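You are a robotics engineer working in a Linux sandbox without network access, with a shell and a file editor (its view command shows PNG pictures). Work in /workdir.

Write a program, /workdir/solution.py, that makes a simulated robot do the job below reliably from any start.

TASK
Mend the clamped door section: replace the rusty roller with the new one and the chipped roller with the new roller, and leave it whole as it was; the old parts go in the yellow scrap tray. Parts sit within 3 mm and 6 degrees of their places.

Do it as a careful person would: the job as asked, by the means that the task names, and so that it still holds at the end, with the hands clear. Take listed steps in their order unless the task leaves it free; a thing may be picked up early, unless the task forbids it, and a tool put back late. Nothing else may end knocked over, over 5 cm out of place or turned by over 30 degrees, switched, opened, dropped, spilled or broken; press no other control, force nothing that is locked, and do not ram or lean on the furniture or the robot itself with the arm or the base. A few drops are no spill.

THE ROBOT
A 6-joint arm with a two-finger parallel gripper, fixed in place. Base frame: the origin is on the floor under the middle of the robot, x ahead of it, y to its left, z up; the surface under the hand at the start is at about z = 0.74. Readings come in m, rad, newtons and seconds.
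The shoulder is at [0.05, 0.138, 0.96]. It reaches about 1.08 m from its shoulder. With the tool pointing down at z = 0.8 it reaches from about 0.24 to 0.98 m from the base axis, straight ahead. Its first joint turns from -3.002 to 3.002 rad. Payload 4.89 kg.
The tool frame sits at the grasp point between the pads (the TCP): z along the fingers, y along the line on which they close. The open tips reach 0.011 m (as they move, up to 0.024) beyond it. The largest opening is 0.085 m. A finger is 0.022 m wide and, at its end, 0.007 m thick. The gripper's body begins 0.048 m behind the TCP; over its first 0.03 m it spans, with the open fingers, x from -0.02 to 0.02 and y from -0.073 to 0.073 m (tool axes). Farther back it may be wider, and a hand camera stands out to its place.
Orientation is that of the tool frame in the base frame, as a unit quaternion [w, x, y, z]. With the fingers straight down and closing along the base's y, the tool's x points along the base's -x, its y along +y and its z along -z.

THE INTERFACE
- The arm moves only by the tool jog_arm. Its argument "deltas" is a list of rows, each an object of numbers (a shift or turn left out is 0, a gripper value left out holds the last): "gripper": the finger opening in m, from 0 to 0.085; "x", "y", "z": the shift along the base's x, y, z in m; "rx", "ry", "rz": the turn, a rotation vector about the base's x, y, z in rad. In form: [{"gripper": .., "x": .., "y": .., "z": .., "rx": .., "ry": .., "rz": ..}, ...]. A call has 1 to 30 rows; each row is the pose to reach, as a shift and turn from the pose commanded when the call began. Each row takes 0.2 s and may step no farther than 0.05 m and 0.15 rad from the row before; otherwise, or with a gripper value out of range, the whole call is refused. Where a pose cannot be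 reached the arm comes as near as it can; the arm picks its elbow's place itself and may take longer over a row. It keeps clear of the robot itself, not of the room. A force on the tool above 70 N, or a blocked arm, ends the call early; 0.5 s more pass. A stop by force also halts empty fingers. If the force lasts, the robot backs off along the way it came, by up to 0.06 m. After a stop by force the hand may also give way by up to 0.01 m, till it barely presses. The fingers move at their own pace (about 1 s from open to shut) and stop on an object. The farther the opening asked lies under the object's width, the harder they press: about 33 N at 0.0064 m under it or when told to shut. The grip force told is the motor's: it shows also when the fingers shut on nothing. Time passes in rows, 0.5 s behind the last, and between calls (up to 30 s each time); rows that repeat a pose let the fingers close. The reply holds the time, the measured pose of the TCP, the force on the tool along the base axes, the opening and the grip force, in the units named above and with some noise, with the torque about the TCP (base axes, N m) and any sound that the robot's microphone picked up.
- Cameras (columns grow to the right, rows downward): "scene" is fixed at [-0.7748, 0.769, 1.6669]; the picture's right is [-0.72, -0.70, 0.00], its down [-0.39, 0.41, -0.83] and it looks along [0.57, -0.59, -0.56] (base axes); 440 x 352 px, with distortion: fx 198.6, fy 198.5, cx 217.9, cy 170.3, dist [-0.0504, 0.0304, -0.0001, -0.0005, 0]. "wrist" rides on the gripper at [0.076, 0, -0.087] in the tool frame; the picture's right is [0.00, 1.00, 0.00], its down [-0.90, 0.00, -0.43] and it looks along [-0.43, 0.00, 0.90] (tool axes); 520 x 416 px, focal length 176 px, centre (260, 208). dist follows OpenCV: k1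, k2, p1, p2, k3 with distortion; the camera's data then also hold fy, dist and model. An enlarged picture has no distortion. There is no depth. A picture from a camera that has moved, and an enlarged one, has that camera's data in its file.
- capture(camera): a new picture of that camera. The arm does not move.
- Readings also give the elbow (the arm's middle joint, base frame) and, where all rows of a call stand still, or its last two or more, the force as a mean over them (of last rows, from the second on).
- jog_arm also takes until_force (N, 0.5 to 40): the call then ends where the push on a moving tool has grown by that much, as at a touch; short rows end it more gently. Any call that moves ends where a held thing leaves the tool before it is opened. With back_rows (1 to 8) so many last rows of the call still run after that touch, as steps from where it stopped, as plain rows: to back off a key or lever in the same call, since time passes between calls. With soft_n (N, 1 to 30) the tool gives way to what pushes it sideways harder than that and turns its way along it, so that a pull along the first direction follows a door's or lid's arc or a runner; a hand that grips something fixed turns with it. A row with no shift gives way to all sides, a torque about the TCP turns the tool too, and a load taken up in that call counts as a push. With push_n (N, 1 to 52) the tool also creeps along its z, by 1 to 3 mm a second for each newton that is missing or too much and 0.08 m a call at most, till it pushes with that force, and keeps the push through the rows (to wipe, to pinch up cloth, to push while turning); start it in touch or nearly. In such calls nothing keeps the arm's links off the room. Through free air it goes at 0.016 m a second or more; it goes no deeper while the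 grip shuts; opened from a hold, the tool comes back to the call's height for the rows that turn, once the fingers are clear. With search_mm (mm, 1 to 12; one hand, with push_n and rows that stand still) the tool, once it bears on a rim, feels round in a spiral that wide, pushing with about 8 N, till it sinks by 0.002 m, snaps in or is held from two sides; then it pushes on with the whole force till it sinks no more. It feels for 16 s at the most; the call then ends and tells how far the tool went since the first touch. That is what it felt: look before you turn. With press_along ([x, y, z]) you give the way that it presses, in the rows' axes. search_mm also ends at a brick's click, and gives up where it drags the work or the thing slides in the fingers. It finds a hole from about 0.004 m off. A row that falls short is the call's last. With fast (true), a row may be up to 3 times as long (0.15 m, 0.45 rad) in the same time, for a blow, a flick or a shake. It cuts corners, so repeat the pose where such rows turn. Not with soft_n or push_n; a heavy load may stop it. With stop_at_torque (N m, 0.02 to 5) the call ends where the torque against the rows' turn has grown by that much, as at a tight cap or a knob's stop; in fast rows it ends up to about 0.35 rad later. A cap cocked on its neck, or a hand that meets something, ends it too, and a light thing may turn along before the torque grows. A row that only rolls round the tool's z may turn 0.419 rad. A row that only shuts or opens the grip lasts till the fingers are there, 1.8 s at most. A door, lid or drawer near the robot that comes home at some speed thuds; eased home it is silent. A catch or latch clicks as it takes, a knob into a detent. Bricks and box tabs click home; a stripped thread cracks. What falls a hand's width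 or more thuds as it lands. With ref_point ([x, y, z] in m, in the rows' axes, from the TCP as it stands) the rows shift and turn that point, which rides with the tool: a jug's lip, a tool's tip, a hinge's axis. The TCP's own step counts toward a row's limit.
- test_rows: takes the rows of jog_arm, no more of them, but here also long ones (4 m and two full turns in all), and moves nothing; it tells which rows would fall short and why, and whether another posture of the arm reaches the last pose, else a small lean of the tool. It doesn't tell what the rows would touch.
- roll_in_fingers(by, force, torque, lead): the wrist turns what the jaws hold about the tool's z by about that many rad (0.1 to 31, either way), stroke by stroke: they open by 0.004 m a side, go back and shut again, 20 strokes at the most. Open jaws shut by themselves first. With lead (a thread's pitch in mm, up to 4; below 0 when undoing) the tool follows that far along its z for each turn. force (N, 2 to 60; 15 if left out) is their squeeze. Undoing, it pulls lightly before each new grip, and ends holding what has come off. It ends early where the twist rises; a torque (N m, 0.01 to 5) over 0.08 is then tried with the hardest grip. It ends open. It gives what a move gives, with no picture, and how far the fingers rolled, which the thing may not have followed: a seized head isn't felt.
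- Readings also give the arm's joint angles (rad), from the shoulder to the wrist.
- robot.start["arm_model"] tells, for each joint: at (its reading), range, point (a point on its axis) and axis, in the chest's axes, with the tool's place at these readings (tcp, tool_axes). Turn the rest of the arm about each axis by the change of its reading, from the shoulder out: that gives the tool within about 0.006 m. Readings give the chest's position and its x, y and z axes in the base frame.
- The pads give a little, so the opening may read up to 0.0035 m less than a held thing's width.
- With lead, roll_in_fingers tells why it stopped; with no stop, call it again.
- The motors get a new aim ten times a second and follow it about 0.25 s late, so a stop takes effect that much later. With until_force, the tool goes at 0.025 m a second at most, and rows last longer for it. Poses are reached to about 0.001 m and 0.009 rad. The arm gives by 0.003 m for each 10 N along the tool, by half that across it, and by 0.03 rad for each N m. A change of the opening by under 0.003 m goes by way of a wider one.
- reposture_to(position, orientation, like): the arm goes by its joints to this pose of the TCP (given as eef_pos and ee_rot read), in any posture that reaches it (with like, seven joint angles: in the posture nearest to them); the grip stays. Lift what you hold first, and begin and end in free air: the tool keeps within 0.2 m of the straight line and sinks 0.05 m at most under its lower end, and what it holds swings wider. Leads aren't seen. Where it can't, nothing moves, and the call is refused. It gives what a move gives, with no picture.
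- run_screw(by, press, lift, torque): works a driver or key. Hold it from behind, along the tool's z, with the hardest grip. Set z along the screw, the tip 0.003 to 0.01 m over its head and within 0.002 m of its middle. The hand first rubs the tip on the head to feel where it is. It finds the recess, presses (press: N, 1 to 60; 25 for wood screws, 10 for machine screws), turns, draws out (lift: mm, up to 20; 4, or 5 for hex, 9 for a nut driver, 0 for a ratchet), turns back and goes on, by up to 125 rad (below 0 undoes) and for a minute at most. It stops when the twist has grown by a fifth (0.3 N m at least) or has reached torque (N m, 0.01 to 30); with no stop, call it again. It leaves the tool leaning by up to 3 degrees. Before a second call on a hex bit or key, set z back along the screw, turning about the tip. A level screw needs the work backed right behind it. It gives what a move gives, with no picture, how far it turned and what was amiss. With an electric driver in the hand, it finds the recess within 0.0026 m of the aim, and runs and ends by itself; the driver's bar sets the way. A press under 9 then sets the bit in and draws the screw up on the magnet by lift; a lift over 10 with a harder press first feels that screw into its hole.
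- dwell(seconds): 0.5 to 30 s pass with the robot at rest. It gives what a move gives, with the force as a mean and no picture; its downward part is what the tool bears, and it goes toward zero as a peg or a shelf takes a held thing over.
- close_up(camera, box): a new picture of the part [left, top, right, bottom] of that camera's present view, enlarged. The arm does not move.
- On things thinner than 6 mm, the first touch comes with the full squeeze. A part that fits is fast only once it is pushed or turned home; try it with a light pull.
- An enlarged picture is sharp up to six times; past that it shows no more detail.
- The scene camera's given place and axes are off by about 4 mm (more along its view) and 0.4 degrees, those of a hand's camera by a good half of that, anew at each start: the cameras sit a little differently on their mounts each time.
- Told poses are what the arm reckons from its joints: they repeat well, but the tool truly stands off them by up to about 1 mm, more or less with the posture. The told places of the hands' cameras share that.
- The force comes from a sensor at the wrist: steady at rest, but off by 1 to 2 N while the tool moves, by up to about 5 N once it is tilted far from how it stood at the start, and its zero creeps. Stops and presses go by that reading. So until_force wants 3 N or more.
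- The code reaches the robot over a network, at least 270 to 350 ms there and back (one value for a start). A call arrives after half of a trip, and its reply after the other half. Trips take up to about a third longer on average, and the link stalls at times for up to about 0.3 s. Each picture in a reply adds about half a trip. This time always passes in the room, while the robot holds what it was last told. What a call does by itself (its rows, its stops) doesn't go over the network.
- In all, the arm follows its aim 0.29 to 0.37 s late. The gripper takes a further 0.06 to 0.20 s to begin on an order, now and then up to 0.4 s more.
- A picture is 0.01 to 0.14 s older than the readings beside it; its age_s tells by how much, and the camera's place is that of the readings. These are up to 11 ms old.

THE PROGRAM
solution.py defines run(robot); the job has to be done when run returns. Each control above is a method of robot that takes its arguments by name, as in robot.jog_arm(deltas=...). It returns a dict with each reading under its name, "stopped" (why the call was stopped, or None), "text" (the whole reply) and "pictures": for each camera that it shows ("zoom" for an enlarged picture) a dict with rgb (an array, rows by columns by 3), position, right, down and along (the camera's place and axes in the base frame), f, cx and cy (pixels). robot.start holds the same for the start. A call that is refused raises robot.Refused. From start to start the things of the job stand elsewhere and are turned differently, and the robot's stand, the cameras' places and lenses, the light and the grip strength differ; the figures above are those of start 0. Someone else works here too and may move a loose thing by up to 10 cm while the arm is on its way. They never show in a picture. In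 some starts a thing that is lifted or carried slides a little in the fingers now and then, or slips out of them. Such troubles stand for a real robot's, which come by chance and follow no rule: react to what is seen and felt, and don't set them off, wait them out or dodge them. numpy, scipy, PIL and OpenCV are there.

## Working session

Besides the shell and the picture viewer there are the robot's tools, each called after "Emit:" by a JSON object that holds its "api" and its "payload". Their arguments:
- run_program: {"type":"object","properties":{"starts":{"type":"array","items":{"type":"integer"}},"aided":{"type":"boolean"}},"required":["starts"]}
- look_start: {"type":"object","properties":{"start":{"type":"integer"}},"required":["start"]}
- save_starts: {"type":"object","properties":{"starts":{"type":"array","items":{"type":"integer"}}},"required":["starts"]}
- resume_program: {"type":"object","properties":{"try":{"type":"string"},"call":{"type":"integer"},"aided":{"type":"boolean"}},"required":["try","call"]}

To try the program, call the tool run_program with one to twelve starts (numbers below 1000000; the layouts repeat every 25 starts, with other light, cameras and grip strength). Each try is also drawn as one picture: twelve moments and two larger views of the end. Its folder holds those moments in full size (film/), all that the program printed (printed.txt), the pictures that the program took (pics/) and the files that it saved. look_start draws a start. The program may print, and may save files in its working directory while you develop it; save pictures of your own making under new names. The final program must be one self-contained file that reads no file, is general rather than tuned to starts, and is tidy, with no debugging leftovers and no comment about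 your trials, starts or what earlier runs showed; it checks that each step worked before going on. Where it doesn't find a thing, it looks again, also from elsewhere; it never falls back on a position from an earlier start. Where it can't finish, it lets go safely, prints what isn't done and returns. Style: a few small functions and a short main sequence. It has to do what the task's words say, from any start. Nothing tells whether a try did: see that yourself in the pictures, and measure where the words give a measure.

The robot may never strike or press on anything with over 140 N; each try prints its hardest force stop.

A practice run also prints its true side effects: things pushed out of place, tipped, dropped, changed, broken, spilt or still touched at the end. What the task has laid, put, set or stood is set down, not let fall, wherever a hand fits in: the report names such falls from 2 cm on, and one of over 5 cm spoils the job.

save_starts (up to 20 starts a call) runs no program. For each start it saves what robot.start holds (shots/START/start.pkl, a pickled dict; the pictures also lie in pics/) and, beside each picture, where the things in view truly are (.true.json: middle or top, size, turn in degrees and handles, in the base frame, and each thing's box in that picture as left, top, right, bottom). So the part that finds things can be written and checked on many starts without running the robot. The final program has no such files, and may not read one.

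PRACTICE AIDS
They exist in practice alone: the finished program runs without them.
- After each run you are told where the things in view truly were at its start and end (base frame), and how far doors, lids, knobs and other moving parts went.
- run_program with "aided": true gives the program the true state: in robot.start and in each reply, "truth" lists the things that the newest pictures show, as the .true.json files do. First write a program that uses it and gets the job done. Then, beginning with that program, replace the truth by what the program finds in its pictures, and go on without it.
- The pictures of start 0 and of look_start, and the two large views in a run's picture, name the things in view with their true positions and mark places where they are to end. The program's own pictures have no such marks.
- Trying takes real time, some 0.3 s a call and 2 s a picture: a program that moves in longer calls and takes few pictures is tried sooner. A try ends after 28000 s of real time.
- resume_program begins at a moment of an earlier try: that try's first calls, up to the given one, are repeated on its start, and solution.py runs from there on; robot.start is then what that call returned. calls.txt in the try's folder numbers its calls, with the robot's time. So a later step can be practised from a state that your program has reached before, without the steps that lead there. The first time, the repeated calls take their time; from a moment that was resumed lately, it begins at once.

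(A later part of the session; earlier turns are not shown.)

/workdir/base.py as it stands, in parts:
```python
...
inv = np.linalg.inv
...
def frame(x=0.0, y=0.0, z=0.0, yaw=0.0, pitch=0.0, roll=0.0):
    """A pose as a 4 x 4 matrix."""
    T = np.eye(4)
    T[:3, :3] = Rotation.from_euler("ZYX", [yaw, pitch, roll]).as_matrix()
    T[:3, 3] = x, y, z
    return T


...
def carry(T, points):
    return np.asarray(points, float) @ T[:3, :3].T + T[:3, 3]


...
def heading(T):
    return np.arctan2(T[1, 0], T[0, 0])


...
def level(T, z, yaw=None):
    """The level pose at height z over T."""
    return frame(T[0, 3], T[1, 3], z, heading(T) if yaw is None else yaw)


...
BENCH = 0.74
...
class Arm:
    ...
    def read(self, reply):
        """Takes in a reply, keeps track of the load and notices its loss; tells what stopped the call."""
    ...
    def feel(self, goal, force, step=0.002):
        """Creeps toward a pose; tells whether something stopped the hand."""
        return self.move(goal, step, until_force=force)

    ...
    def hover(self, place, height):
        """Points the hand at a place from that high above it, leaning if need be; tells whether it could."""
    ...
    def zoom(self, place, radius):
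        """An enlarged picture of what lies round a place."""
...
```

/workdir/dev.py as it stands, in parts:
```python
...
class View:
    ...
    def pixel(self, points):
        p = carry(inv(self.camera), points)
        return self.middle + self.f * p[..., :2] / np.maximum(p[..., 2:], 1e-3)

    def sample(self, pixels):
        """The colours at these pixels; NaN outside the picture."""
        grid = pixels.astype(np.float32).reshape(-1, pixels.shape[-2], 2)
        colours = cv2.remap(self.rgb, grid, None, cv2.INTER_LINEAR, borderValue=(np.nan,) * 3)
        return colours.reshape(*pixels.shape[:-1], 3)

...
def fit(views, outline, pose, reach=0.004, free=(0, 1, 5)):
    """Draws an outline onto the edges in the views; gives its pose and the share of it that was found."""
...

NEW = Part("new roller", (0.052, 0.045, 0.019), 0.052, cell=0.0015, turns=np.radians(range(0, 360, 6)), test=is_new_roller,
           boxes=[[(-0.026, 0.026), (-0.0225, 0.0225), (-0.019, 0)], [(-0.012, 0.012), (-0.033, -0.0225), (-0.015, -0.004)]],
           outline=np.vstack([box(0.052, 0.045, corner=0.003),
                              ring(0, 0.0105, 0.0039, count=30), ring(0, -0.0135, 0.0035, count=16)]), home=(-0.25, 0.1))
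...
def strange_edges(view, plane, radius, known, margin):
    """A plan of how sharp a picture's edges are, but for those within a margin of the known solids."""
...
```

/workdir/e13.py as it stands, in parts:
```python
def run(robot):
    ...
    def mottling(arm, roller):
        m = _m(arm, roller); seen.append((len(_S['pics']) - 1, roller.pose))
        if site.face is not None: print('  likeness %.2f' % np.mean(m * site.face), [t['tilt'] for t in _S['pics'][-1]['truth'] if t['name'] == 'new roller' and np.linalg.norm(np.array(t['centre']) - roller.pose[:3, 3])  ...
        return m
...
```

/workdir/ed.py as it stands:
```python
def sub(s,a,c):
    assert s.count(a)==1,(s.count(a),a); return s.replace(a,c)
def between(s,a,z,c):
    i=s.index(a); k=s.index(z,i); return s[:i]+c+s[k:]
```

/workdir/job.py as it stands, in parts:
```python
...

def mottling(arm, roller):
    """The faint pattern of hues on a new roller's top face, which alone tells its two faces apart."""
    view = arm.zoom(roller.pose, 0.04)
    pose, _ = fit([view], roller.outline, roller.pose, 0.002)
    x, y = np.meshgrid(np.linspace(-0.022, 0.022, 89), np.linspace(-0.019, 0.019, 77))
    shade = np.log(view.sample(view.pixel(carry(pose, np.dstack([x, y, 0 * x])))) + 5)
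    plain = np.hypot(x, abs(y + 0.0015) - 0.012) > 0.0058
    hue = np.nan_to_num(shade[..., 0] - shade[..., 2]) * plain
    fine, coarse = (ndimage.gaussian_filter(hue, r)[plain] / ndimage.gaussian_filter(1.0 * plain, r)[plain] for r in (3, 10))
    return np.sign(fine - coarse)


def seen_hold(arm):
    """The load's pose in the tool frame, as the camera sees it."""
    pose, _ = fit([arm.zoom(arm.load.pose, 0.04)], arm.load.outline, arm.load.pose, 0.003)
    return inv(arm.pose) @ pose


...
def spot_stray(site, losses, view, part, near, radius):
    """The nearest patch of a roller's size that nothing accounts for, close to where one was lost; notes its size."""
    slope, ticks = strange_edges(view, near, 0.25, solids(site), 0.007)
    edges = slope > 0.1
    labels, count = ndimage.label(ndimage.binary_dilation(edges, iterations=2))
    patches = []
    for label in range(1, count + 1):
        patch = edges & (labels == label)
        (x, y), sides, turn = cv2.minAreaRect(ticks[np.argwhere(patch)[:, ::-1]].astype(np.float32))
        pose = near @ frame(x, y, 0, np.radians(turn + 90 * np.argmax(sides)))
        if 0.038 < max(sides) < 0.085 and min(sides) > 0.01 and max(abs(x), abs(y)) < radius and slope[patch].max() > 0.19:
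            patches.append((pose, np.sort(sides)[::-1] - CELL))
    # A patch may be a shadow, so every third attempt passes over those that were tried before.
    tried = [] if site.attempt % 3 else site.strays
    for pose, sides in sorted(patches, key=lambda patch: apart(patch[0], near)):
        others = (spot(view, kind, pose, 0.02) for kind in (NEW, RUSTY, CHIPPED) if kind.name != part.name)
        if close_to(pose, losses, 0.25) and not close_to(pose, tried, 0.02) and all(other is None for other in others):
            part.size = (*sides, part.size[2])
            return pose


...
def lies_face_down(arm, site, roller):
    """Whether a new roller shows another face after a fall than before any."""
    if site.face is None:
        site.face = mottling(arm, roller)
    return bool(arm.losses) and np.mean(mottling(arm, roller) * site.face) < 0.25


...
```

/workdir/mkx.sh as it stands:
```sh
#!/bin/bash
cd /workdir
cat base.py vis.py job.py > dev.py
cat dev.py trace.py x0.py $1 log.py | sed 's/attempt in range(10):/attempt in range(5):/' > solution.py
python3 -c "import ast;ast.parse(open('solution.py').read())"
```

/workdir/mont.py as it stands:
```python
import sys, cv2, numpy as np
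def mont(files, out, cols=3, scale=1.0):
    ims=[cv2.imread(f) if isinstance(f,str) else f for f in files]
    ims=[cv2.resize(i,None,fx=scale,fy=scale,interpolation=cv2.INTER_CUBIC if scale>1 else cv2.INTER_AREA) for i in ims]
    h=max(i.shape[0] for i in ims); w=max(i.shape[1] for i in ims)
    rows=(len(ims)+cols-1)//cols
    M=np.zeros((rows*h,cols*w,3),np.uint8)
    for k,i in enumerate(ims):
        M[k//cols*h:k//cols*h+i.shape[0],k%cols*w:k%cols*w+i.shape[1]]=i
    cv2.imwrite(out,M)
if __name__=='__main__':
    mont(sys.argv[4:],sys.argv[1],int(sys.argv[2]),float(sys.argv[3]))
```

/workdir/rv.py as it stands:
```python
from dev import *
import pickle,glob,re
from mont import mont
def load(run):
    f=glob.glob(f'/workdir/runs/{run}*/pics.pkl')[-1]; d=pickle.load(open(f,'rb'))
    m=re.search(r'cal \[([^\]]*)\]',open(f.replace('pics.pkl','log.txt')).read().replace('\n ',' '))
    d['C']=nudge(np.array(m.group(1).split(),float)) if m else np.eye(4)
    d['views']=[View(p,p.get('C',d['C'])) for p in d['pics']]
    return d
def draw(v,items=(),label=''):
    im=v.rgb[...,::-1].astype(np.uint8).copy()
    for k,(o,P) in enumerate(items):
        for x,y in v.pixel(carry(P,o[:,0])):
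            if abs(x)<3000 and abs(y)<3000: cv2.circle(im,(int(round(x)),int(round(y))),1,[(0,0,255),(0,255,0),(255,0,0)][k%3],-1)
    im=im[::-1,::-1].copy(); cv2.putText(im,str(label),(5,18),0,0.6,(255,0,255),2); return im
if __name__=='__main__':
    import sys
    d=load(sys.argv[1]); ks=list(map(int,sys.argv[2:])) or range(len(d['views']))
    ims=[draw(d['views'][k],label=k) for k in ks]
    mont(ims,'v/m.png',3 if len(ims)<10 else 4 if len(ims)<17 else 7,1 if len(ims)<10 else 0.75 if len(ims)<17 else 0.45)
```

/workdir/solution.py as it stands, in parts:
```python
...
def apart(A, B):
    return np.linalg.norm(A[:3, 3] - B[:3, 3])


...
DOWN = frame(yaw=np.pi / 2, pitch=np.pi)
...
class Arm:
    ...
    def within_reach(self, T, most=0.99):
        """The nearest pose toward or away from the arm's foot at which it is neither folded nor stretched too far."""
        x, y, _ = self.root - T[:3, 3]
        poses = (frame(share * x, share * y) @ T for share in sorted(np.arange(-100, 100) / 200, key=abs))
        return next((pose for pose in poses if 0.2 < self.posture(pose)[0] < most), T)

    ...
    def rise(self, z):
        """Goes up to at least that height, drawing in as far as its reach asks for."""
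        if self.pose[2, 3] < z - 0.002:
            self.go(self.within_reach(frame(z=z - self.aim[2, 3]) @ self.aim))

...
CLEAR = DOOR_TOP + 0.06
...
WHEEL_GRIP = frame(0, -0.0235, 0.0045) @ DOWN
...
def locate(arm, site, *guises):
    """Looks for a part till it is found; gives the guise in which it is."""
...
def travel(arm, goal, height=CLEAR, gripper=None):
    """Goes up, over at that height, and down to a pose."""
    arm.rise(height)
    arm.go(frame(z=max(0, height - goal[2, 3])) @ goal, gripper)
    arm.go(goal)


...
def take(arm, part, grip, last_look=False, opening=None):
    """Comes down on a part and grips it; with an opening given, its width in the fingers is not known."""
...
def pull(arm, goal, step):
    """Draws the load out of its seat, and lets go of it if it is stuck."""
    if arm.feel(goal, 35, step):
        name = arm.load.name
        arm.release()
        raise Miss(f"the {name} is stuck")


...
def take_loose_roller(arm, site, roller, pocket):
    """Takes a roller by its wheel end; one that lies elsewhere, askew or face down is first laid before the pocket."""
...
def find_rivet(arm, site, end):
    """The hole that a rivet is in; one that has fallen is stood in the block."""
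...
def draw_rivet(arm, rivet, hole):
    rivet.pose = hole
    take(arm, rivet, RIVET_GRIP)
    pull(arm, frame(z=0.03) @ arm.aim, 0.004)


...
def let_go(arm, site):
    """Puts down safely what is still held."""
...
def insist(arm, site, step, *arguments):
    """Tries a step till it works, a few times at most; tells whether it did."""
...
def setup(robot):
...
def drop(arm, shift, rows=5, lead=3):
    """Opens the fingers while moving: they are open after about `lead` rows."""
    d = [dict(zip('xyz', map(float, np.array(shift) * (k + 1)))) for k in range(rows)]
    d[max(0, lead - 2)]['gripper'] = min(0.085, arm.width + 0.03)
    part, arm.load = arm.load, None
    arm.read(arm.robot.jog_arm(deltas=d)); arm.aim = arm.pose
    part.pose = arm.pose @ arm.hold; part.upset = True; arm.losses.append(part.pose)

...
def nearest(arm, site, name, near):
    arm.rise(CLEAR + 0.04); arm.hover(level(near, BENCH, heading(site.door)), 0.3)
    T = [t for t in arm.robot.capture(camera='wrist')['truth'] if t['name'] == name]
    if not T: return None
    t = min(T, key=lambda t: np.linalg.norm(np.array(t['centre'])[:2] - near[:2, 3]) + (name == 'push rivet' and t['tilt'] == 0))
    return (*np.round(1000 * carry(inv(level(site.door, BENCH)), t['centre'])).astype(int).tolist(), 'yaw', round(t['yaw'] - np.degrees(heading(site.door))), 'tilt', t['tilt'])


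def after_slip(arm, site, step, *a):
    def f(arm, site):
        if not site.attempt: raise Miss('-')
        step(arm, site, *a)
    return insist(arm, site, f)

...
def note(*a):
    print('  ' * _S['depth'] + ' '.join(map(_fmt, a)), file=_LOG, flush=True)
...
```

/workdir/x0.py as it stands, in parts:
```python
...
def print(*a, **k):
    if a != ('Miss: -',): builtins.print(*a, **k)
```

```bash
cd /workdir; grep -n "" runs/051_start115/log.txt | sed -n '239,300p' | grep -v "< fit\|< best_fit" | sed 's/new roller/NR/g; s/  */ /g; s/until_force/uf/' | cut -c1-150 | head -30; cat > t60.py <<'EOF'
from rv import *
d=load('051_start115'); D=d['D']; ims=[]
for k in (27,28,29):
    v=d['views'][k]; p=d['pics'][k]; near=level(p['T'],BENCH+0.019,heading(D))
    slope, ticks = strange_edges(v, near, 0.25, p['solids'], 0.007)
    edges = slope > 0.1
    labels, count = ndimage.label(ndimage.binary_dilation(edges, iterations=2))
    for label in range(1, count + 1):
        m=edges & (labels == label)
        (x, y), sides, turn = cv2.minAreaRect(ticks[np.argwhere(m)[:, ::-1]].astype(np.float32))
        if max(abs(x),abs(y))<0.13: print(k,np.round((inv(D)@near@frame(x,y))[:2,3],3),np.round(sides,3),round(slope[m].max(),2))
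    ims+=[draw(v,label=k),cv2.resize(np.dstack([np.clip(slope*1000,0,255)*edges,np.clip(slope*1000,0,255),np.clip(slope*1000,0,255)]).astype(np.uint8)[::-1],(520,416),interpolation=cv2.INTER_NEAREST)]
mont(ims[:4],'v/m.png',2,1.3)
EOF
python3 t60.py
```

```text
239:> locate NR(0.0901 -0.1297 0.7590 y89.9)
240: #110 t254 jog 2 (0.0722 -0.1298 0.8921 y89.7) lean50 F(-2.1 1.1 1.6) w0.0141 
241: #111 t259 jog 19 (0.0898 -0.1304 1.0400 y0.1) lean0 F(-0.8 0.0 -0.2) w0.0141 
242: #112 pic26
249: #113 t261 jog 2 (0.0898 -0.1304 1.0399 y0.1) lean0 F(-0.8 0.1 -0.5) w0.0141 
250: #114 pic27
257: #115 t265 jog 5 (0.0899 0.0007 1.0401 y0.0) lean0 F(-0.5 -0.5 0.4) w0.0141 
258: #116 pic28
265: #117 t270 jog 12 (-0.3250 -0.0602 1.0403 y0.0) lean0 F(0.2 0.2 -0.6) w0.0141 
266: #118 pic29
271: #119 t274 jog 10 (-0.0003 -0.1802 1.0403 y0.0) lean0 F(-0.6 0.0 0.1) w0.0141 
272: #120 pic30
279: #121 t279 jog 10 (0.3302 -0.1803 1.0399 y0.0) lean0 F(-0.3 -0.4 -0.3) w0.0141 
280: #122 pic31
287: #123 t284 jog 12 (-0.0004 0.0630 1.0397 y0.0) lean11 F(-1.2 -0.4 -0.4) w0.0141 
288: #124 pic32
295: #125 t289 jog 10 (0.3296 0.0018 1.0397 y-0.1) lean23 F(-1.5 -0.1 -0.7) w0.0141 
296: #126 pic33
27 [ 0.09 -0.13] [0.498 0.498] 1.0
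27 [ 0.012 -0.157] [0.102 0.342] 1.0
27 [ 0.091 -0.068] [0.067 0.04 ] 0.37
27 [ 0.149 -0.043] [0.013 0.048] 0.19
27 [ 0.004 -0.03 ] [0.003 0.057] 0.17
27 [ 0.214 -0.028] [0.009 0.   ] 0.12
28 [ 0.09  -0.121] [0.498 0.255] 1.0
28 [ 0.095 -0.062] [0.059 0.038] 0.63
28 [ 0.132 -0.034] [0.003 0.   ] 0.11
28 [0.102 0.091] [0. 0.] 0.1
29 [-0.325 -0.17 ] [0.498 0.279] 1.0
29 [-0.379 -0.062] [0.021 0.   ] 0.13
29 [-0.197 -0.035] [0.01  0.042] 0.15
```

View /workdir/v/m.png

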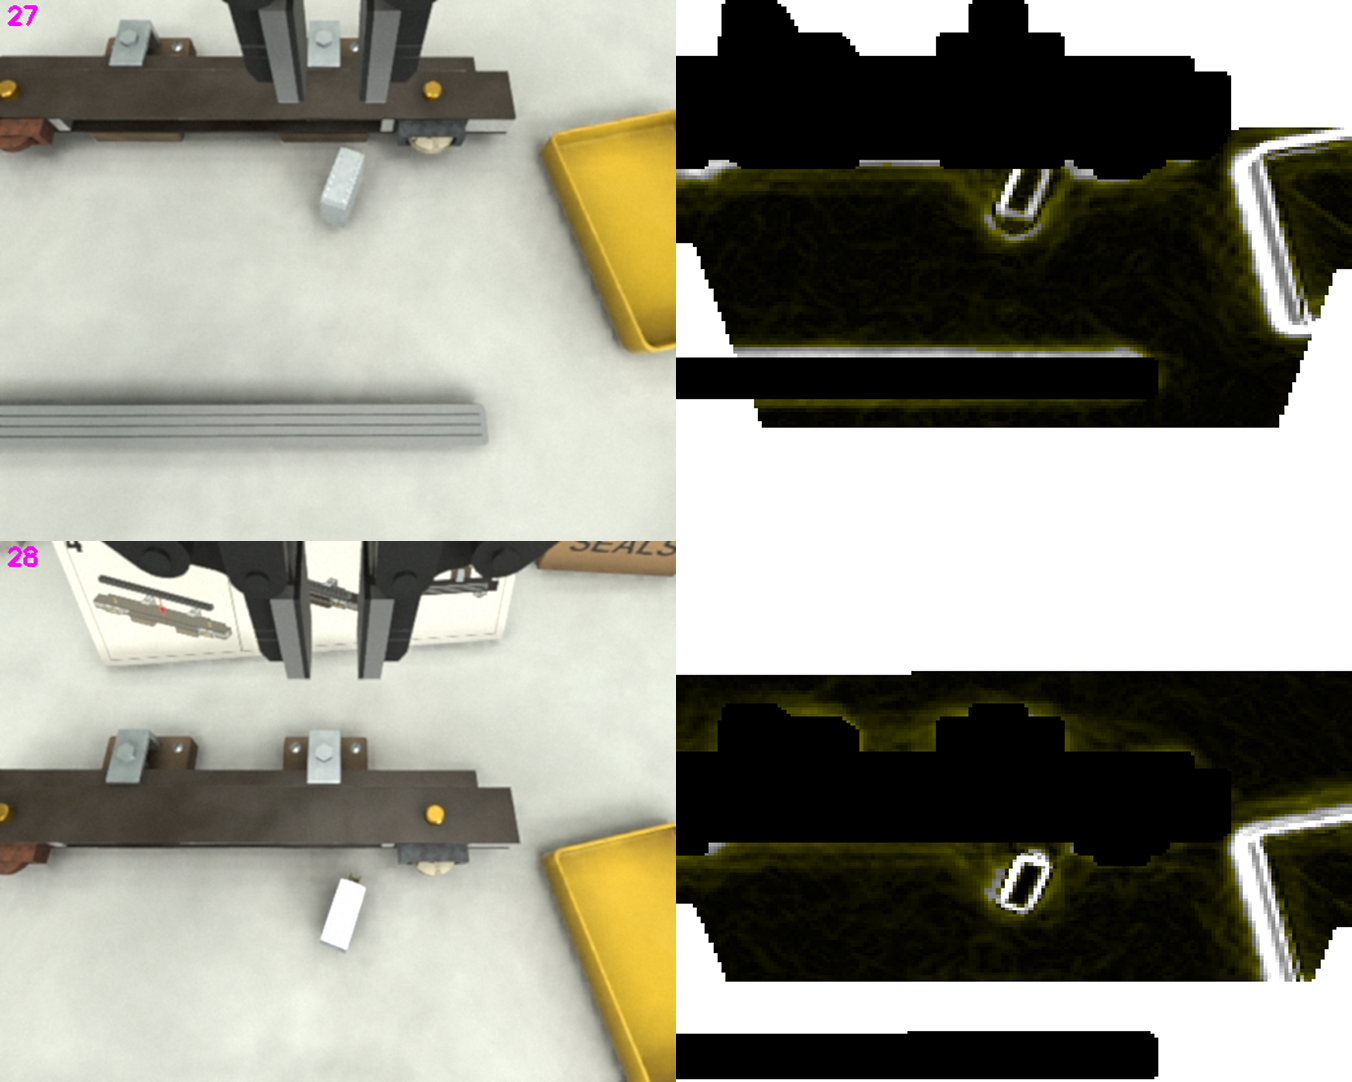

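```bash
cd /workdir; cat > t61.py <<'EOF'
from rv import *
def faces(run):
    d=load(run); out=[]
    for k,P in pickle.load(open(f'runs/{run}/seen.pkl','rb')):
        v=d['views'][k]; pose,_=fit([v],NEW.outline,P,0.002)
        x, y = np.meshgrid(np.linspace(-0.022, 0.022, 89), np.linspace(-0.019, 0.019, 77))
        out.append((k,v.sample(v.pixel(carry(pose, np.dstack([x, y, 0 * x]))))))
    return out
if __name__=='__main__':
    F=faces('051_start115'); ims=[]
    for k,f in F[:10]:
        im=cv2.resize(f[::-1,:,::-1].astype(np.uint8),(267,231)); cv2.putText(im,str(k),(5,18),0,0.6,(255,0,255),2); ims.append(im); print(k,np.round(np.percentile(f,[5,50,95],axis=(0,1))).tolist())
    mont(ims,'v/m.png',5,1)
EOF
python3 t61.py
```

```text
12 [[170.0, 173.0, 149.0], [180.0, 188.0, 185.0], [195.0, 203.0, 200.0]]
13 [[177.0, 181.0, 156.0], [189.0, 197.0, 193.0], [204.0, 212.0, 208.0]]
18 [[234.0, 244.0, 212.0], [254.0, 255.0, 254.0], [255.0, 255.0, 255.0]]
21 [[213.0, 223.0, 194.0], [234.0, 242.0, 240.0], [250.0, 255.0, 255.0]]
25 [[237.0, 247.0, 215.0], [254.0, 255.0, 254.0], [255.0, 255.0, 255.0]]
37 [[181.0, 187.0, 161.0], [193.0, 202.0, 198.0], [208.0, 216.0, 212.0]]
41 [[214.0, 224.0, 198.0], [236.0, 245.0, 242.0], [255.0, 255.0, 255.0]]
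46 [[226.0, 233.0, 202.0], [247.0, 254.0, 253.0], [255.0, 255.0, 255.0]]
50 [[213.0, 223.0, 192.0], [233.0, 241.0, 238.0], [249.0, 255.0, 254.0]]
53 [[213.0, 222.0, 192.0], [232.0, 240.0, 238.0], [248.0, 254.0, 254.0]]
```

View /workdir/v/m.png

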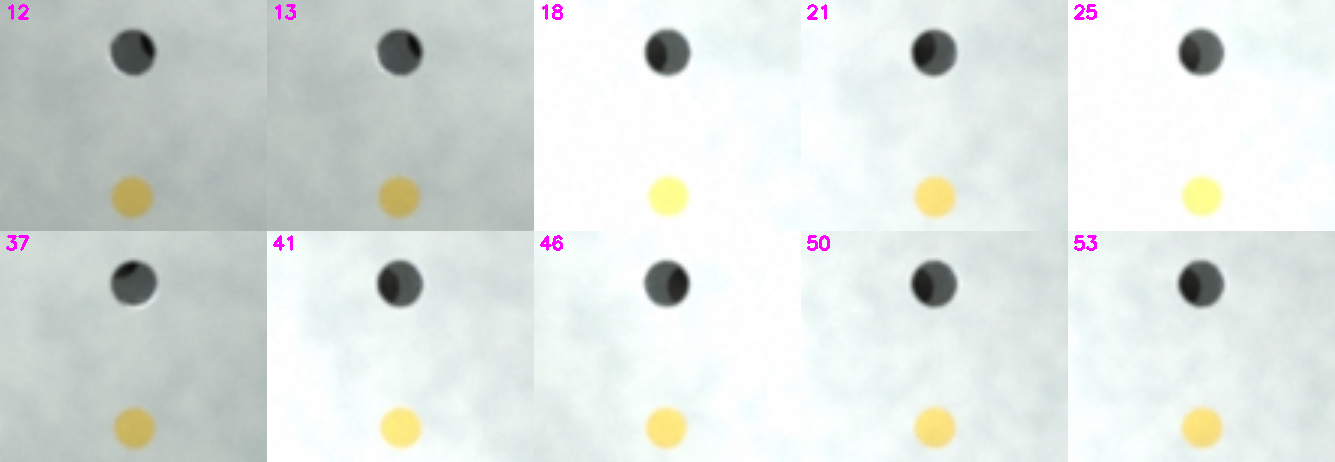

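```bash
cd /workdir; python3 - <<'EOF'
from ed import *
s=open('job.py').read()
s=between(s,'def mottling(arm, roller):','def seen_hold','''def mottling(arm, site, roller):
    """The faint pattern of hues on a new roller's top face, which alone tells its faces apart; seen anew if it glares."""
    x, y = np.meshgrid(np.linspace(-0.022, 0.022, 89), np.linspace(-0.019, 0.019, 77))
    for turn in (None, 0, 1.5, -1.5):
        if turn is not None:
            arm.hover(level(roller.pose, roller.pose[2, 3], heading(site.door) + turn), 0.12)
        view = arm.zoom(roller.pose, 0.04)
        pose, _ = fit([view], roller.outline, roller.pose, 0.002)
        colours = np.nan_to_num(view.sample(view.pixel(carry(pose, np.dstack([x, y, 0 * x])))))
        if np.percentile(colours, 80) < 250:
            break
    plain = np.hypot(x, abs(y + 0.0015) - 0.012) > 0.0058
    hue = np.log((colours[..., 0] + 5) / (colours[..., 2] + 5)) * plain
    fine, coarse = (ndimage.gaussian_filter(hue, r) / ndimage.gaussian_filter(plain + 1e-9, r) for r in (3, 10))
    return np.sign(fine - coarse)[plain]


''')
s=sub(s,'site.face = mottling(arm, roller)','site.face = mottling(arm, site, roller)')
s=sub(s,'np.mean(mottling(arm, roller) * site.face) < 0.25','np.mean(mottling(arm, site, roller) * site.face) < 0.3')
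s=sub(s,'''        if 0.038 < max(sides) < 0.085 and min(sides) > 0.01 and max(abs(x), abs(y)) < radius and slope[patch].max() > 0.19:
''','''        if 0.038 < max(sides) < 0.085 and min(sides) > 0.01 and max(abs(x), abs(y)) < radius and slope[patch].max() > 0.19:
''')
open('job.py','w').write(s)
e=open('e13.py').read().replace('def mottling(arm, roller)','def mottling(arm, site, roller)').replace('_m(arm, roller)','_m(arm, site, roller)')
open('e13.py','w').write(e)
EOF
awk 'length>125 {print FILENAME": "FNR": "length}' base.py job.py; grep -n "def take_loose_roller" -A20 job.py; cat e10.py
```

```text
677:def take_loose_roller(arm, site, roller, pocket):
678-    """Takes a roller by its wheel end; one that lies elsewhere, askew or face down is first laid before the pocket."""
679-    for handling in range(9):
680-        stray = replace(roller, boxes=None, spot=partial(spot_stray, site, arm.losses + [roller.pose]))
681-        found = locate(arm, site, roller, *[stray] * roller.upset)
682-        off = inv(pocket) @ found.pose
683-        ready = not roller.upset and abs(off[0, 3]) < 0.2 and off[1, 3] < 0 and abs(heading(off)) < 0.9
684-        if found is stray:
685-            site.strays.append(stray.pose)
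686-        # It fits either way up, so turning it back is given up rather than the job.
687-        elif roller.name == NEW.name and handling < 5 and site.attempt < 7 and lies_face_down(arm, site, roller):
688-            flip_roller(arm, site, roller, 0.05 * (-1) ** handling)
689-            continue
690-        elif ready and has_room(arm, site, roller, roller.pose @ WHEEL_GRIP, fingers):
691-            return take(arm, roller, WHEEL_GRIP, last_look=True)
692-        lay_ready(arm, site, roller, found, along_door(site, pocket), (0, -0.8, 0.8, -1.6, 1.6))
693-    raise Miss(f"the {roller.name} could not be laid ready")
694-
695-
696-def take_standing_rivet(arm, site, rivet):
697-    """Takes a rivet that stands on its tip, or lays over one that stands on its head; tells whether it is held."""

def run(robot):
    arm, site = setup(robot); D = site.door
    rng = np.random.default_rng(int(abs(D[0, 3] * 1e6))); U = rng.uniform
    insist(arm, site, park_strip)
    end = site.ends[0]
    for k in range(7):
        try:
            draw_rivet(arm, end.rivet, find_rivet(arm, site, end))
            x, y = [(rng.choice([-0.165, 0.165]), U(-0.07, -0.02)), (U(-0.2, 0.2), U(-0.09, -0.05)), (U(-0.32, -0.28), U(-0.1, -0.06))][k % 3 if k < 6 else 0]
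            u = D[:3, 1] * rng.choice([-0.018, 0.018]) if k % 3 != 1 else D[:3, 0] * rng.choice([-0.018, 0.018])
            goal = frame(*-2.3 * u) @ level(D @ frame(x, y), CLEAR + 0.015) @ DOWN
            travel(arm, goal, CLEAR + 0.015)
            drop(arm, u, 4)
        except Miss as m: print(m)
        robot.dwell(seconds=2)
        note('== drop', k); n = _S['n']
        print(k, 'pic', len(_S['pics']), nearest(arm, site, 'push rivet', level(end.rivet.pose, BENCH) @ frame(y=-0.03)), end=' ')
        if not after_slip(arm, site, park_rivet, end): return
        print('calls', _S['n'] - n)
```

```bash
cd /workdir; cat > e14.py <<'EOF'

def rivets(arm, site, rng):
    U = rng.uniform; D = site.door; end = site.ends[0]
    for k in range(3):
        try:
            draw_rivet(arm, end.rivet, find_rivet(arm, site, end))
            x, y = [(U(-0.3, -0.1), U(-0.14, -0.1)), (U(0, 0.2), U(-0.14, -0.1)), (U(-0.32, -0.28), U(-0.1, -0.06))][k]
            u = D[:3, 0] * rng.choice([-0.018, 0.018])
            travel(arm, frame(*-2.3 * u) @ level(D @ frame(x, y), CLEAR + 0.015) @ DOWN, CLEAR + 0.015)
            drop(arm, u, 4)
        except Miss as m: print(m)
        arm.robot.dwell(seconds=2)
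        note('== drop', k); n = _S['n']
        print('rivet', k, 'pic', len(_S['pics']), nearest(arm, site, 'push rivet', level(end.rivet.pose, BENCH) @ frame(y=-0.03)), end=' ')
        if not after_slip(arm, site, park_rivet, end): return
        print('calls', _S['n'] - n)

def run(robot):
    arm, site = setup(robot); D = site.door
    rng = np.random.default_rng(int(abs(D[0, 3] * 1e6))); U = rng.uniform
    insist(arm, site, park_strip)
    end = site.ends[0]
    if abs(heading(D)) > 1.2: rivets(arm, site, rng)
    if not insist(arm, site, park_rivet, end): return
    def get(arm, site):
        let_go(arm, site)
        if apart(end.worn.pose, end.pocket) < 0.025:
            take(arm, end.worn, WHEEL_GRIP); pull(arm, end.pocket @ frame(y=-0.045) @ inv(arm.hold), 0.003)
        else: take_loose_roller(arm, site, end.worn, end.pocket)
        arm.rise(CLEAR)
    tray = locate(arm, site, site.tray).pose; tx, ty = (inv(D) @ tray)[:2, 3]
    for k in range(4 if abs(heading(D)) < 1.2 else 2):
        if not insist(arm, site, get): return
        u = [D[:3, 0], D[:3, 1], D[:3, 1], D[:3, 0]][k] * 0.02
        at = [D @ frame(U(-0.2, 0), -0.14), tray @ frame(U(-0.03, 0.03), U(-0.05, 0.02)), tray @ frame(U(-0.05, 0.05), U(-0.11, -0.07)), D @ frame(tx - 0.05, -0.13)][k]
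        try:
            goal = arm.within_reach(level(at, CLEAR, heading(D)) @ DOWN, 0.96)
            travel(arm, frame(*-2.3 * u) @ goal); drop(arm, u, 4)
        except Miss as m: print('setup', m); let_go(arm, site)
        robot.dwell(seconds=2); note('== drop', k); n = _S['n']
        if k == 0: end.worn.pose = arm.losses[-1] = frame(*0.14 * D[:3, 0]) @ end.worn.pose
        print('roller', k, 'pic', len(_S['pics']), nearest(arm, site, 'rusty roller', end.worn.pose), 'tray', np.round([tx, ty], 3), end=' ')
        ok = after_slip(arm, site, scrap_roller, end)
        print(ok, 'calls', _S['n'] - n, nearest(arm, site, 'rusty roller', end.worn.pose))
        if not ok: return
EOF
./mkx.sh e14.py; sed -i 's/attempt in range(5):/attempt in range(7):/' solution.py
```

```text
(no output)
```

Emit:
{"api": "run_program", "payload": {"starts": [136,119,118,104], "aided": true}}

```text
start 136: the program ran to its end; ended at 822 s after 384 calls; force stops 0; side effects: none; picture: runs/052_start136/film.png
truly, at the start (base frame, m): new roller middle [0.716, -0.117, 0.749], turned 15.0 degrees; new roller middle [0.823, -0.049, 0.749], turned 77.0 degrees; cover strip middle [0.585, -0.32, 0.799], turned -90.0 degrees; rusty roller middle [0.574, -0.155, 0.777], turned -90.0 degrees; chipped roller middle [0.574, -0.485, 0.777], turned -90.0 degrees; yellow scrap tray top [0.515, -0.673, 0.744], turned -115.0 degrees; rusty roller wheel middle [0.561, -0.155, 0.777], turned to 0.0 degrees (shut 0.0, open 360.0); end block middle [0.606, 0.145, 0.752], turned -87.0 degrees; spacer ring middle [0.598, 0.205, 0.744], turned -90.0 degrees; axle cap middle [0.665, 0.18, 0.747], turned -90.0 degrees; side plate middle [0.526, 0.255, 0.751], turned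 -90.0 degrees; plate rest middle [0.526, 0.255, 0.745], turned -90.0 degrees; grease tub middle [0.82, 0.09, 0.775], turned -78.0 degrees; knurled nut middle [0.674, 0.238, 0.746], turned -90.0 degrees; grooved wheel middle [0.608, 0.27, 0.746], turned -90.0 degrees
truly, at the end (base frame, m): new roller middle [0.716, -0.117, 0.749], turned 15.0 degrees; new roller middle [0.823, -0.049, 0.749], turned 77.0 degrees; push rivet middle [0.585, -0.485, 0.784], turned -90.0 degrees; cover strip middle [0.355, -0.32, 0.747], turned -90.0 degrees; rusty roller middle [0.543, -0.689, 0.753], turned -115.0 degrees; chipped roller middle [0.574, -0.485, 0.777], turned -90.0 degrees; yellow scrap tray top [0.514, -0.674, 0.744], turned -115.0 degrees; rusty roller wheel middle [0.531, -0.684, 0.753], turned to 1.1 degrees (shut 0.0, open 360.0); yellow scrap tray middle [0.514, -0.674, 0.755], turned -115.0 degrees; chipped roller wheel middle [0.561, -0.485, 0.777], turned to 0.0 degrees (shut 0.0, open 360.0)
truly, parts that move: rusty roller wheel turns from 0 (shut) to 360 (open) degrees: 0 at the start, -0.8 to 1.1 on the way, 1.1 at the end; chipped roller wheel turns from 0 (shut) to 360 (open) degrees: 0 at the start, 0 to 0 on the way, 0 at the end; new roller wheel turns from 0 (shut) to 360 (open) degrees: 0 at the start, 0 to 0 on the way, 0 at the end
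rivet 0 pic 10 (-290, -93, 6, 'yaw', 39, 'tilt', 81) Miss: the rivet is not in the fingers
calls 62
rivet 1 pic 23 (157, -127, 6, 'yaw', 143, 'tilt', 81) calls 27
rivet 2 pic 30 (-304, -75, 36, 'yaw', -83, 'tilt', 81) calls 47
roller 0 pic 42 (-88, -158, 9, 'yaw', -56, 'tilt', 0) tray [ 0.354 -0.071] True calls 60 (368, -42, 13, 'yaw', -25, 'tilt', 0)
roller 1 pic 61 (367, -101, 13, 'yaw', 17, 'tilt', 0) tray [ 0.354 -0.071] True calls 57 (369, -43, 13, 'yaw', -25, 'tilt', 0)

start 119: the program ran to its end; ended at 1106 s after 528 calls; force stops 0; side effects: none; picture: runs/052_start119/film.png
truly, at the start (base frame, m): new roller middle [0.374, 0.697, 0.749], turned 58.0 degrees; new roller middle [0.514, 0.606, 0.749], turned -53.0 degrees; cover strip middle [0.64, 0.4, 0.799], turned -45.0 degrees; rusty roller middle [0.516, 0.509, 0.777], turned -45.0 degrees; chipped roller middle [0.749, 0.276, 0.777], turned -45.0 degrees; yellow scrap tray top [0.932, 0.292, 0.744], turned -52.0 degrees
truly, at the end (base frame, m): new roller middle [0.374, 0.697, 0.749], turned 58.0 degrees; new roller middle [0.514, 0.606, 0.749], turned -53.0 degrees; push rivet middle [0.756, 0.283, 0.784], turned -45.0 degrees; cover strip middle [0.478, 0.237, 0.747], turned -45.0 degrees; rusty roller middle [0.954, 0.318, 0.753], turned 126.0 degrees; chipped roller middle [0.749, 0.276, 0.777], turned -45.0 degrees; yellow scrap tray top [0.927, 0.297, 0.744], turned -54.0 degrees; rusty roller wheel middle [0.943, 0.31, 0.753], turned to -14.8 degrees (shut 0.0, open 360.0); yellow scrap tray middle [0.927, 0.297, 0.755], turned -54.0 degrees; chipped roller wheel middle [0.74, 0.266, 0.777], turned to 0.0 degrees (shut 0.0, open 360.0); seal box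 middle [1.181, 0.361, 0.782], turned -49.0 degrees; leaflet middle [0.788, 0.616, 0.875], turned -36.0 degrees
truly, parts that move: rusty roller wheel turns from 0 (shut) to 360 (open) degrees: 0 at the start, -15.2 to 0 on the way, -14.8 at the end; chipped roller wheel turns from 0 (shut) to 360 (open) degrees: 0 at the start, 0 to 0 on the way, 0 at the end; new roller wheel turns from 0 (shut) to 360 (open) degrees: 0 at the start, 0 to 0 on the way, 0 at the end; new roller wheel turns from 0 (shut) to 360 (open) degrees: 0 at the start, 0 to 0 on the way, 0 at the end; new roller wheel turns from 0 (shut) to 360 (open) degrees: 0 at the start, 0 to 0 on the way, 0 at the end
roller 0 pic 13 (52, -150, 30, 'yaw', -111, 'tilt', 90) tray [0.282 0.131] Miss: there is no room for the fingers at the rusty roller
True calls 148 (286, 163, 13, 'yaw', -7, 'tilt', 0)
roller 1 pic 67 (286, 86, 13, 'yaw', 0, 'tilt', 0) tray [0.282 0.131] True calls 57 (288, 163, 13, 'yaw', -7, 'tilt', 0)
roller 2 pic 84 (286, 91, 13, 'yaw', 16, 'tilt', 0) tray [0.282 0.131] Miss: the rusty roller is not where it was
True calls 87 (281, 164, 13, 'yaw', -10, 'tilt', 0)
roller 3 pic 107 (220, -198, 9, 'yaw', 12, 'tilt', 180) tray [0.282 0.131] True calls 57 (281, 164, 13, 'yaw', 171, 'tilt', 180)

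start 118: the program ran to its end; ended at 853 s after 415 calls; force stops 0; side effects: none; picture: runs/052_start118/film.png
truly, at the start (base frame, m): new roller middle [0.446, 0.776, 0.749], turned -88.0 degrees; new roller middle [0.58, 0.737, 0.749], turned -38.0 degrees; cover strip middle [0.64, 0.541, 0.799], turned -45.0 degrees; rusty roller middle [0.516, 0.65, 0.777], turned -45.0 degrees; chipped roller middle [0.749, 0.417, 0.777], turned -45.0 degrees; yellow scrap tray top [0.943, 0.298, 0.744], turned -22.0 degrees
truly, at the end (base frame, m): new roller middle [0.446, 0.776, 0.749], turned -88.0 degrees; new roller middle [0.58, 0.737, 0.749], turned -38.0 degrees; push rivet middle [0.756, 0.425, 0.784], turned -45.0 degrees; cover strip middle [0.477, 0.378, 0.747], turned -45.0 degrees; rusty roller middle [0.955, 0.332, 0.753], turned -22.0 degrees; chipped roller middle [0.749, 0.417, 0.777], turned -45.0 degrees; yellow scrap tray top [0.944, 0.302, 0.744], turned -22.0 degrees; rusty roller wheel middle [0.95, 0.319, 0.753], turned to 5.1 degrees (shut 0.0, open 360.0); yellow scrap tray middle [0.944, 0.302, 0.755], turned -22.0 degrees; chipped roller wheel middle [0.739, 0.408, 0.777], turned to 0.0 degrees (shut 0.0, open 360.0); seal box middle [1.181, 0.503, 0.782], turned -49.0 degrees
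truly, parts that move: rusty roller wheel turns from 0 (shut) to 360 (open) degrees: 0 at the start, -3.1 to 5.1 on the way, 5.1 at the end; chipped roller wheel turns from 0 (shut) to 360 (open) degrees: 0 at the start, 0 to 0 on the way, 0 at the end; new roller wheel turns from 0 (shut) to 360 (open) degrees: 0 at the start, 0 to 0 on the way, 0 at the end; new roller wheel turns from 0 (shut) to 360 (open) degrees: 0 at the start, 0 to 0 on the way, 0 at the end; new roller wheel turns from 0 (shut) to 360 (open) degrees: 0 at the start, 0 to 0 on the way, 0 at the end
roller 0 pic 15 (-31, -187, 9, 'yaw', 4, 'tilt', 180) tray [0.385 0.042] True calls 61 (373, 72, 13, 'yaw', 203, 'tilt', 180)
roller 1 pic 34 (391, 2, 13, 'yaw', 194, 'tilt', 180) tray [0.385 0.042] True calls 57 (373, 73, 13, 'yaw', 204, 'tilt', 180)
roller 2 pic 51 (482, -84, 9, 'yaw', -4, 'tilt', 0) tray [0.385 0.042] True calls 57 (372, 75, 13, 'yaw', 23, 'tilt', 0)
roller 3 pic 68 (299, -120, 9, 'yaw', -51, 'tilt', 0) tray [0.385 0.042] True calls 57 (371, 75, 13, 'yaw', 23, 'tilt', 0)

start 104: the program ran to its end; ended at 771 s after 398 calls; force stops 0; side effects: none; picture: runs/052_start104/film.png
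truly, at the start (base frame, m): new roller middle [0.307, 0.488, 0.749], turned 160.0 degrees; new roller middle [0.582, 0.343, 0.749], turned 106.0 degrees; cover strip middle [0.605, 0.506, 0.799], turned -45.0 degrees; rusty roller middle [0.48, 0.615, 0.777], turned -45.0 degrees; chipped roller middle [0.714, 0.381, 0.777], turned -45.0 degrees; yellow scrap tray top [0.802, 0.268, 0.744], turned -50.0 degrees; rusty roller wheel middle [0.471, 0.605, 0.777], turned to 0.0 degrees (shut 0.0, open 360.0)
truly, at the end (base frame, m): new roller middle [0.307, 0.488, 0.749], turned 160.0 degrees; new roller middle [0.582, 0.343, 0.749], turned 106.0 degrees; push rivet middle [0.348, 0.677, 0.763], turned -44.0 degrees; push rivet middle [0.721, 0.389, 0.784], turned -45.0 degrees; cover strip middle [0.47, 0.287, 0.747], turned -45.0 degrees; rusty roller middle [0.466, 0.489, 0.766], turned -33.0 degrees; chipped roller middle [0.714, 0.381, 0.777], turned -45.0 degrees; yellow scrap tray top [0.505, 0.521, 0.778], turned -45.0 degrees; rusty roller wheel middle [0.46, 0.478, 0.761], turned to -26.9 degrees (shut 0.0, open 360.0); yellow scrap tray middle [0.501, 0.518, 0.788], turned -45.0 degrees; new roller wheel middle [0.312, 0.5, 0.749], turned to 0.0 degrees (shut 0.0, open 360.0); new roller wheel middle [0.595, 0.346, 0.749], turned to 0.0 degrees (shut 0.0, open 360.0); chipped roller wheel middle [0.704, 0.372, 0.777], turned to 0.0 degrees (shut 0.0, open 360.0); leaflet middle [0.795, 0.746, 0.875], turned -39.0 degrees; end block middle [0.29, 0.849, 0.752], turned -42.0 degrees
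truly, parts that move: rusty roller wheel turns from 0 (shut) to 360 (open) degrees: 0 at the start, -26.9 to 0.3 on the way, -26.9 at the end; chipped roller wheel turns from 0 (shut) to 360 (open) degrees: 0 at the start, 0 to 0 on the way, 0 at the end; new roller wheel turns from 0 (shut) to 360 (open) degrees: 0 at the start, 0 to 0 on the way, 0 at the end; new roller wheel turns from 0 (shut) to 360 (open) degrees: 0 at the start, 0 to 0 on the way, 0 at the end; new roller wheel turns from 0 (shut) to 360 (open) degrees: 0 at the start, 0 to 0 on the way, 0 at the end
roller 0 pic 13 (-87, -145, 9, 'yaw', -66, 'tilt', 0) tray [ 0.306 -0.03 ] True calls 62 (307, 1, 13, 'yaw', -6, 'tilt', 0)
Miss: the rusty roller is not where it was
roller 1 pic 38 (282, -89, 13, 'yaw', 12, 'tilt', 0) tray [ 0.306 -0.03 ] Miss: the arm fell short
Miss: the rusty roller slipped out of the fingers
Miss: the fingers met something on their way to the rusty roller
Miss: the fingers met something on their way to the rusty roller
True calls 62 (-89, -126, 25, 'yaw', 1, 'tilt', 22)
Miss: the fingers met something on their way to the rusty roller
Miss: the fingers met something on their way to the rusty roller
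Miss: the rusty roller is not in the fingers
Miss: there is no room for the fingers at the rusty roller
Miss: there is no room for the fingers at the rusty roller
Miss: the fingers met something on their way to the rusty roller
Miss: the arm fell short
```

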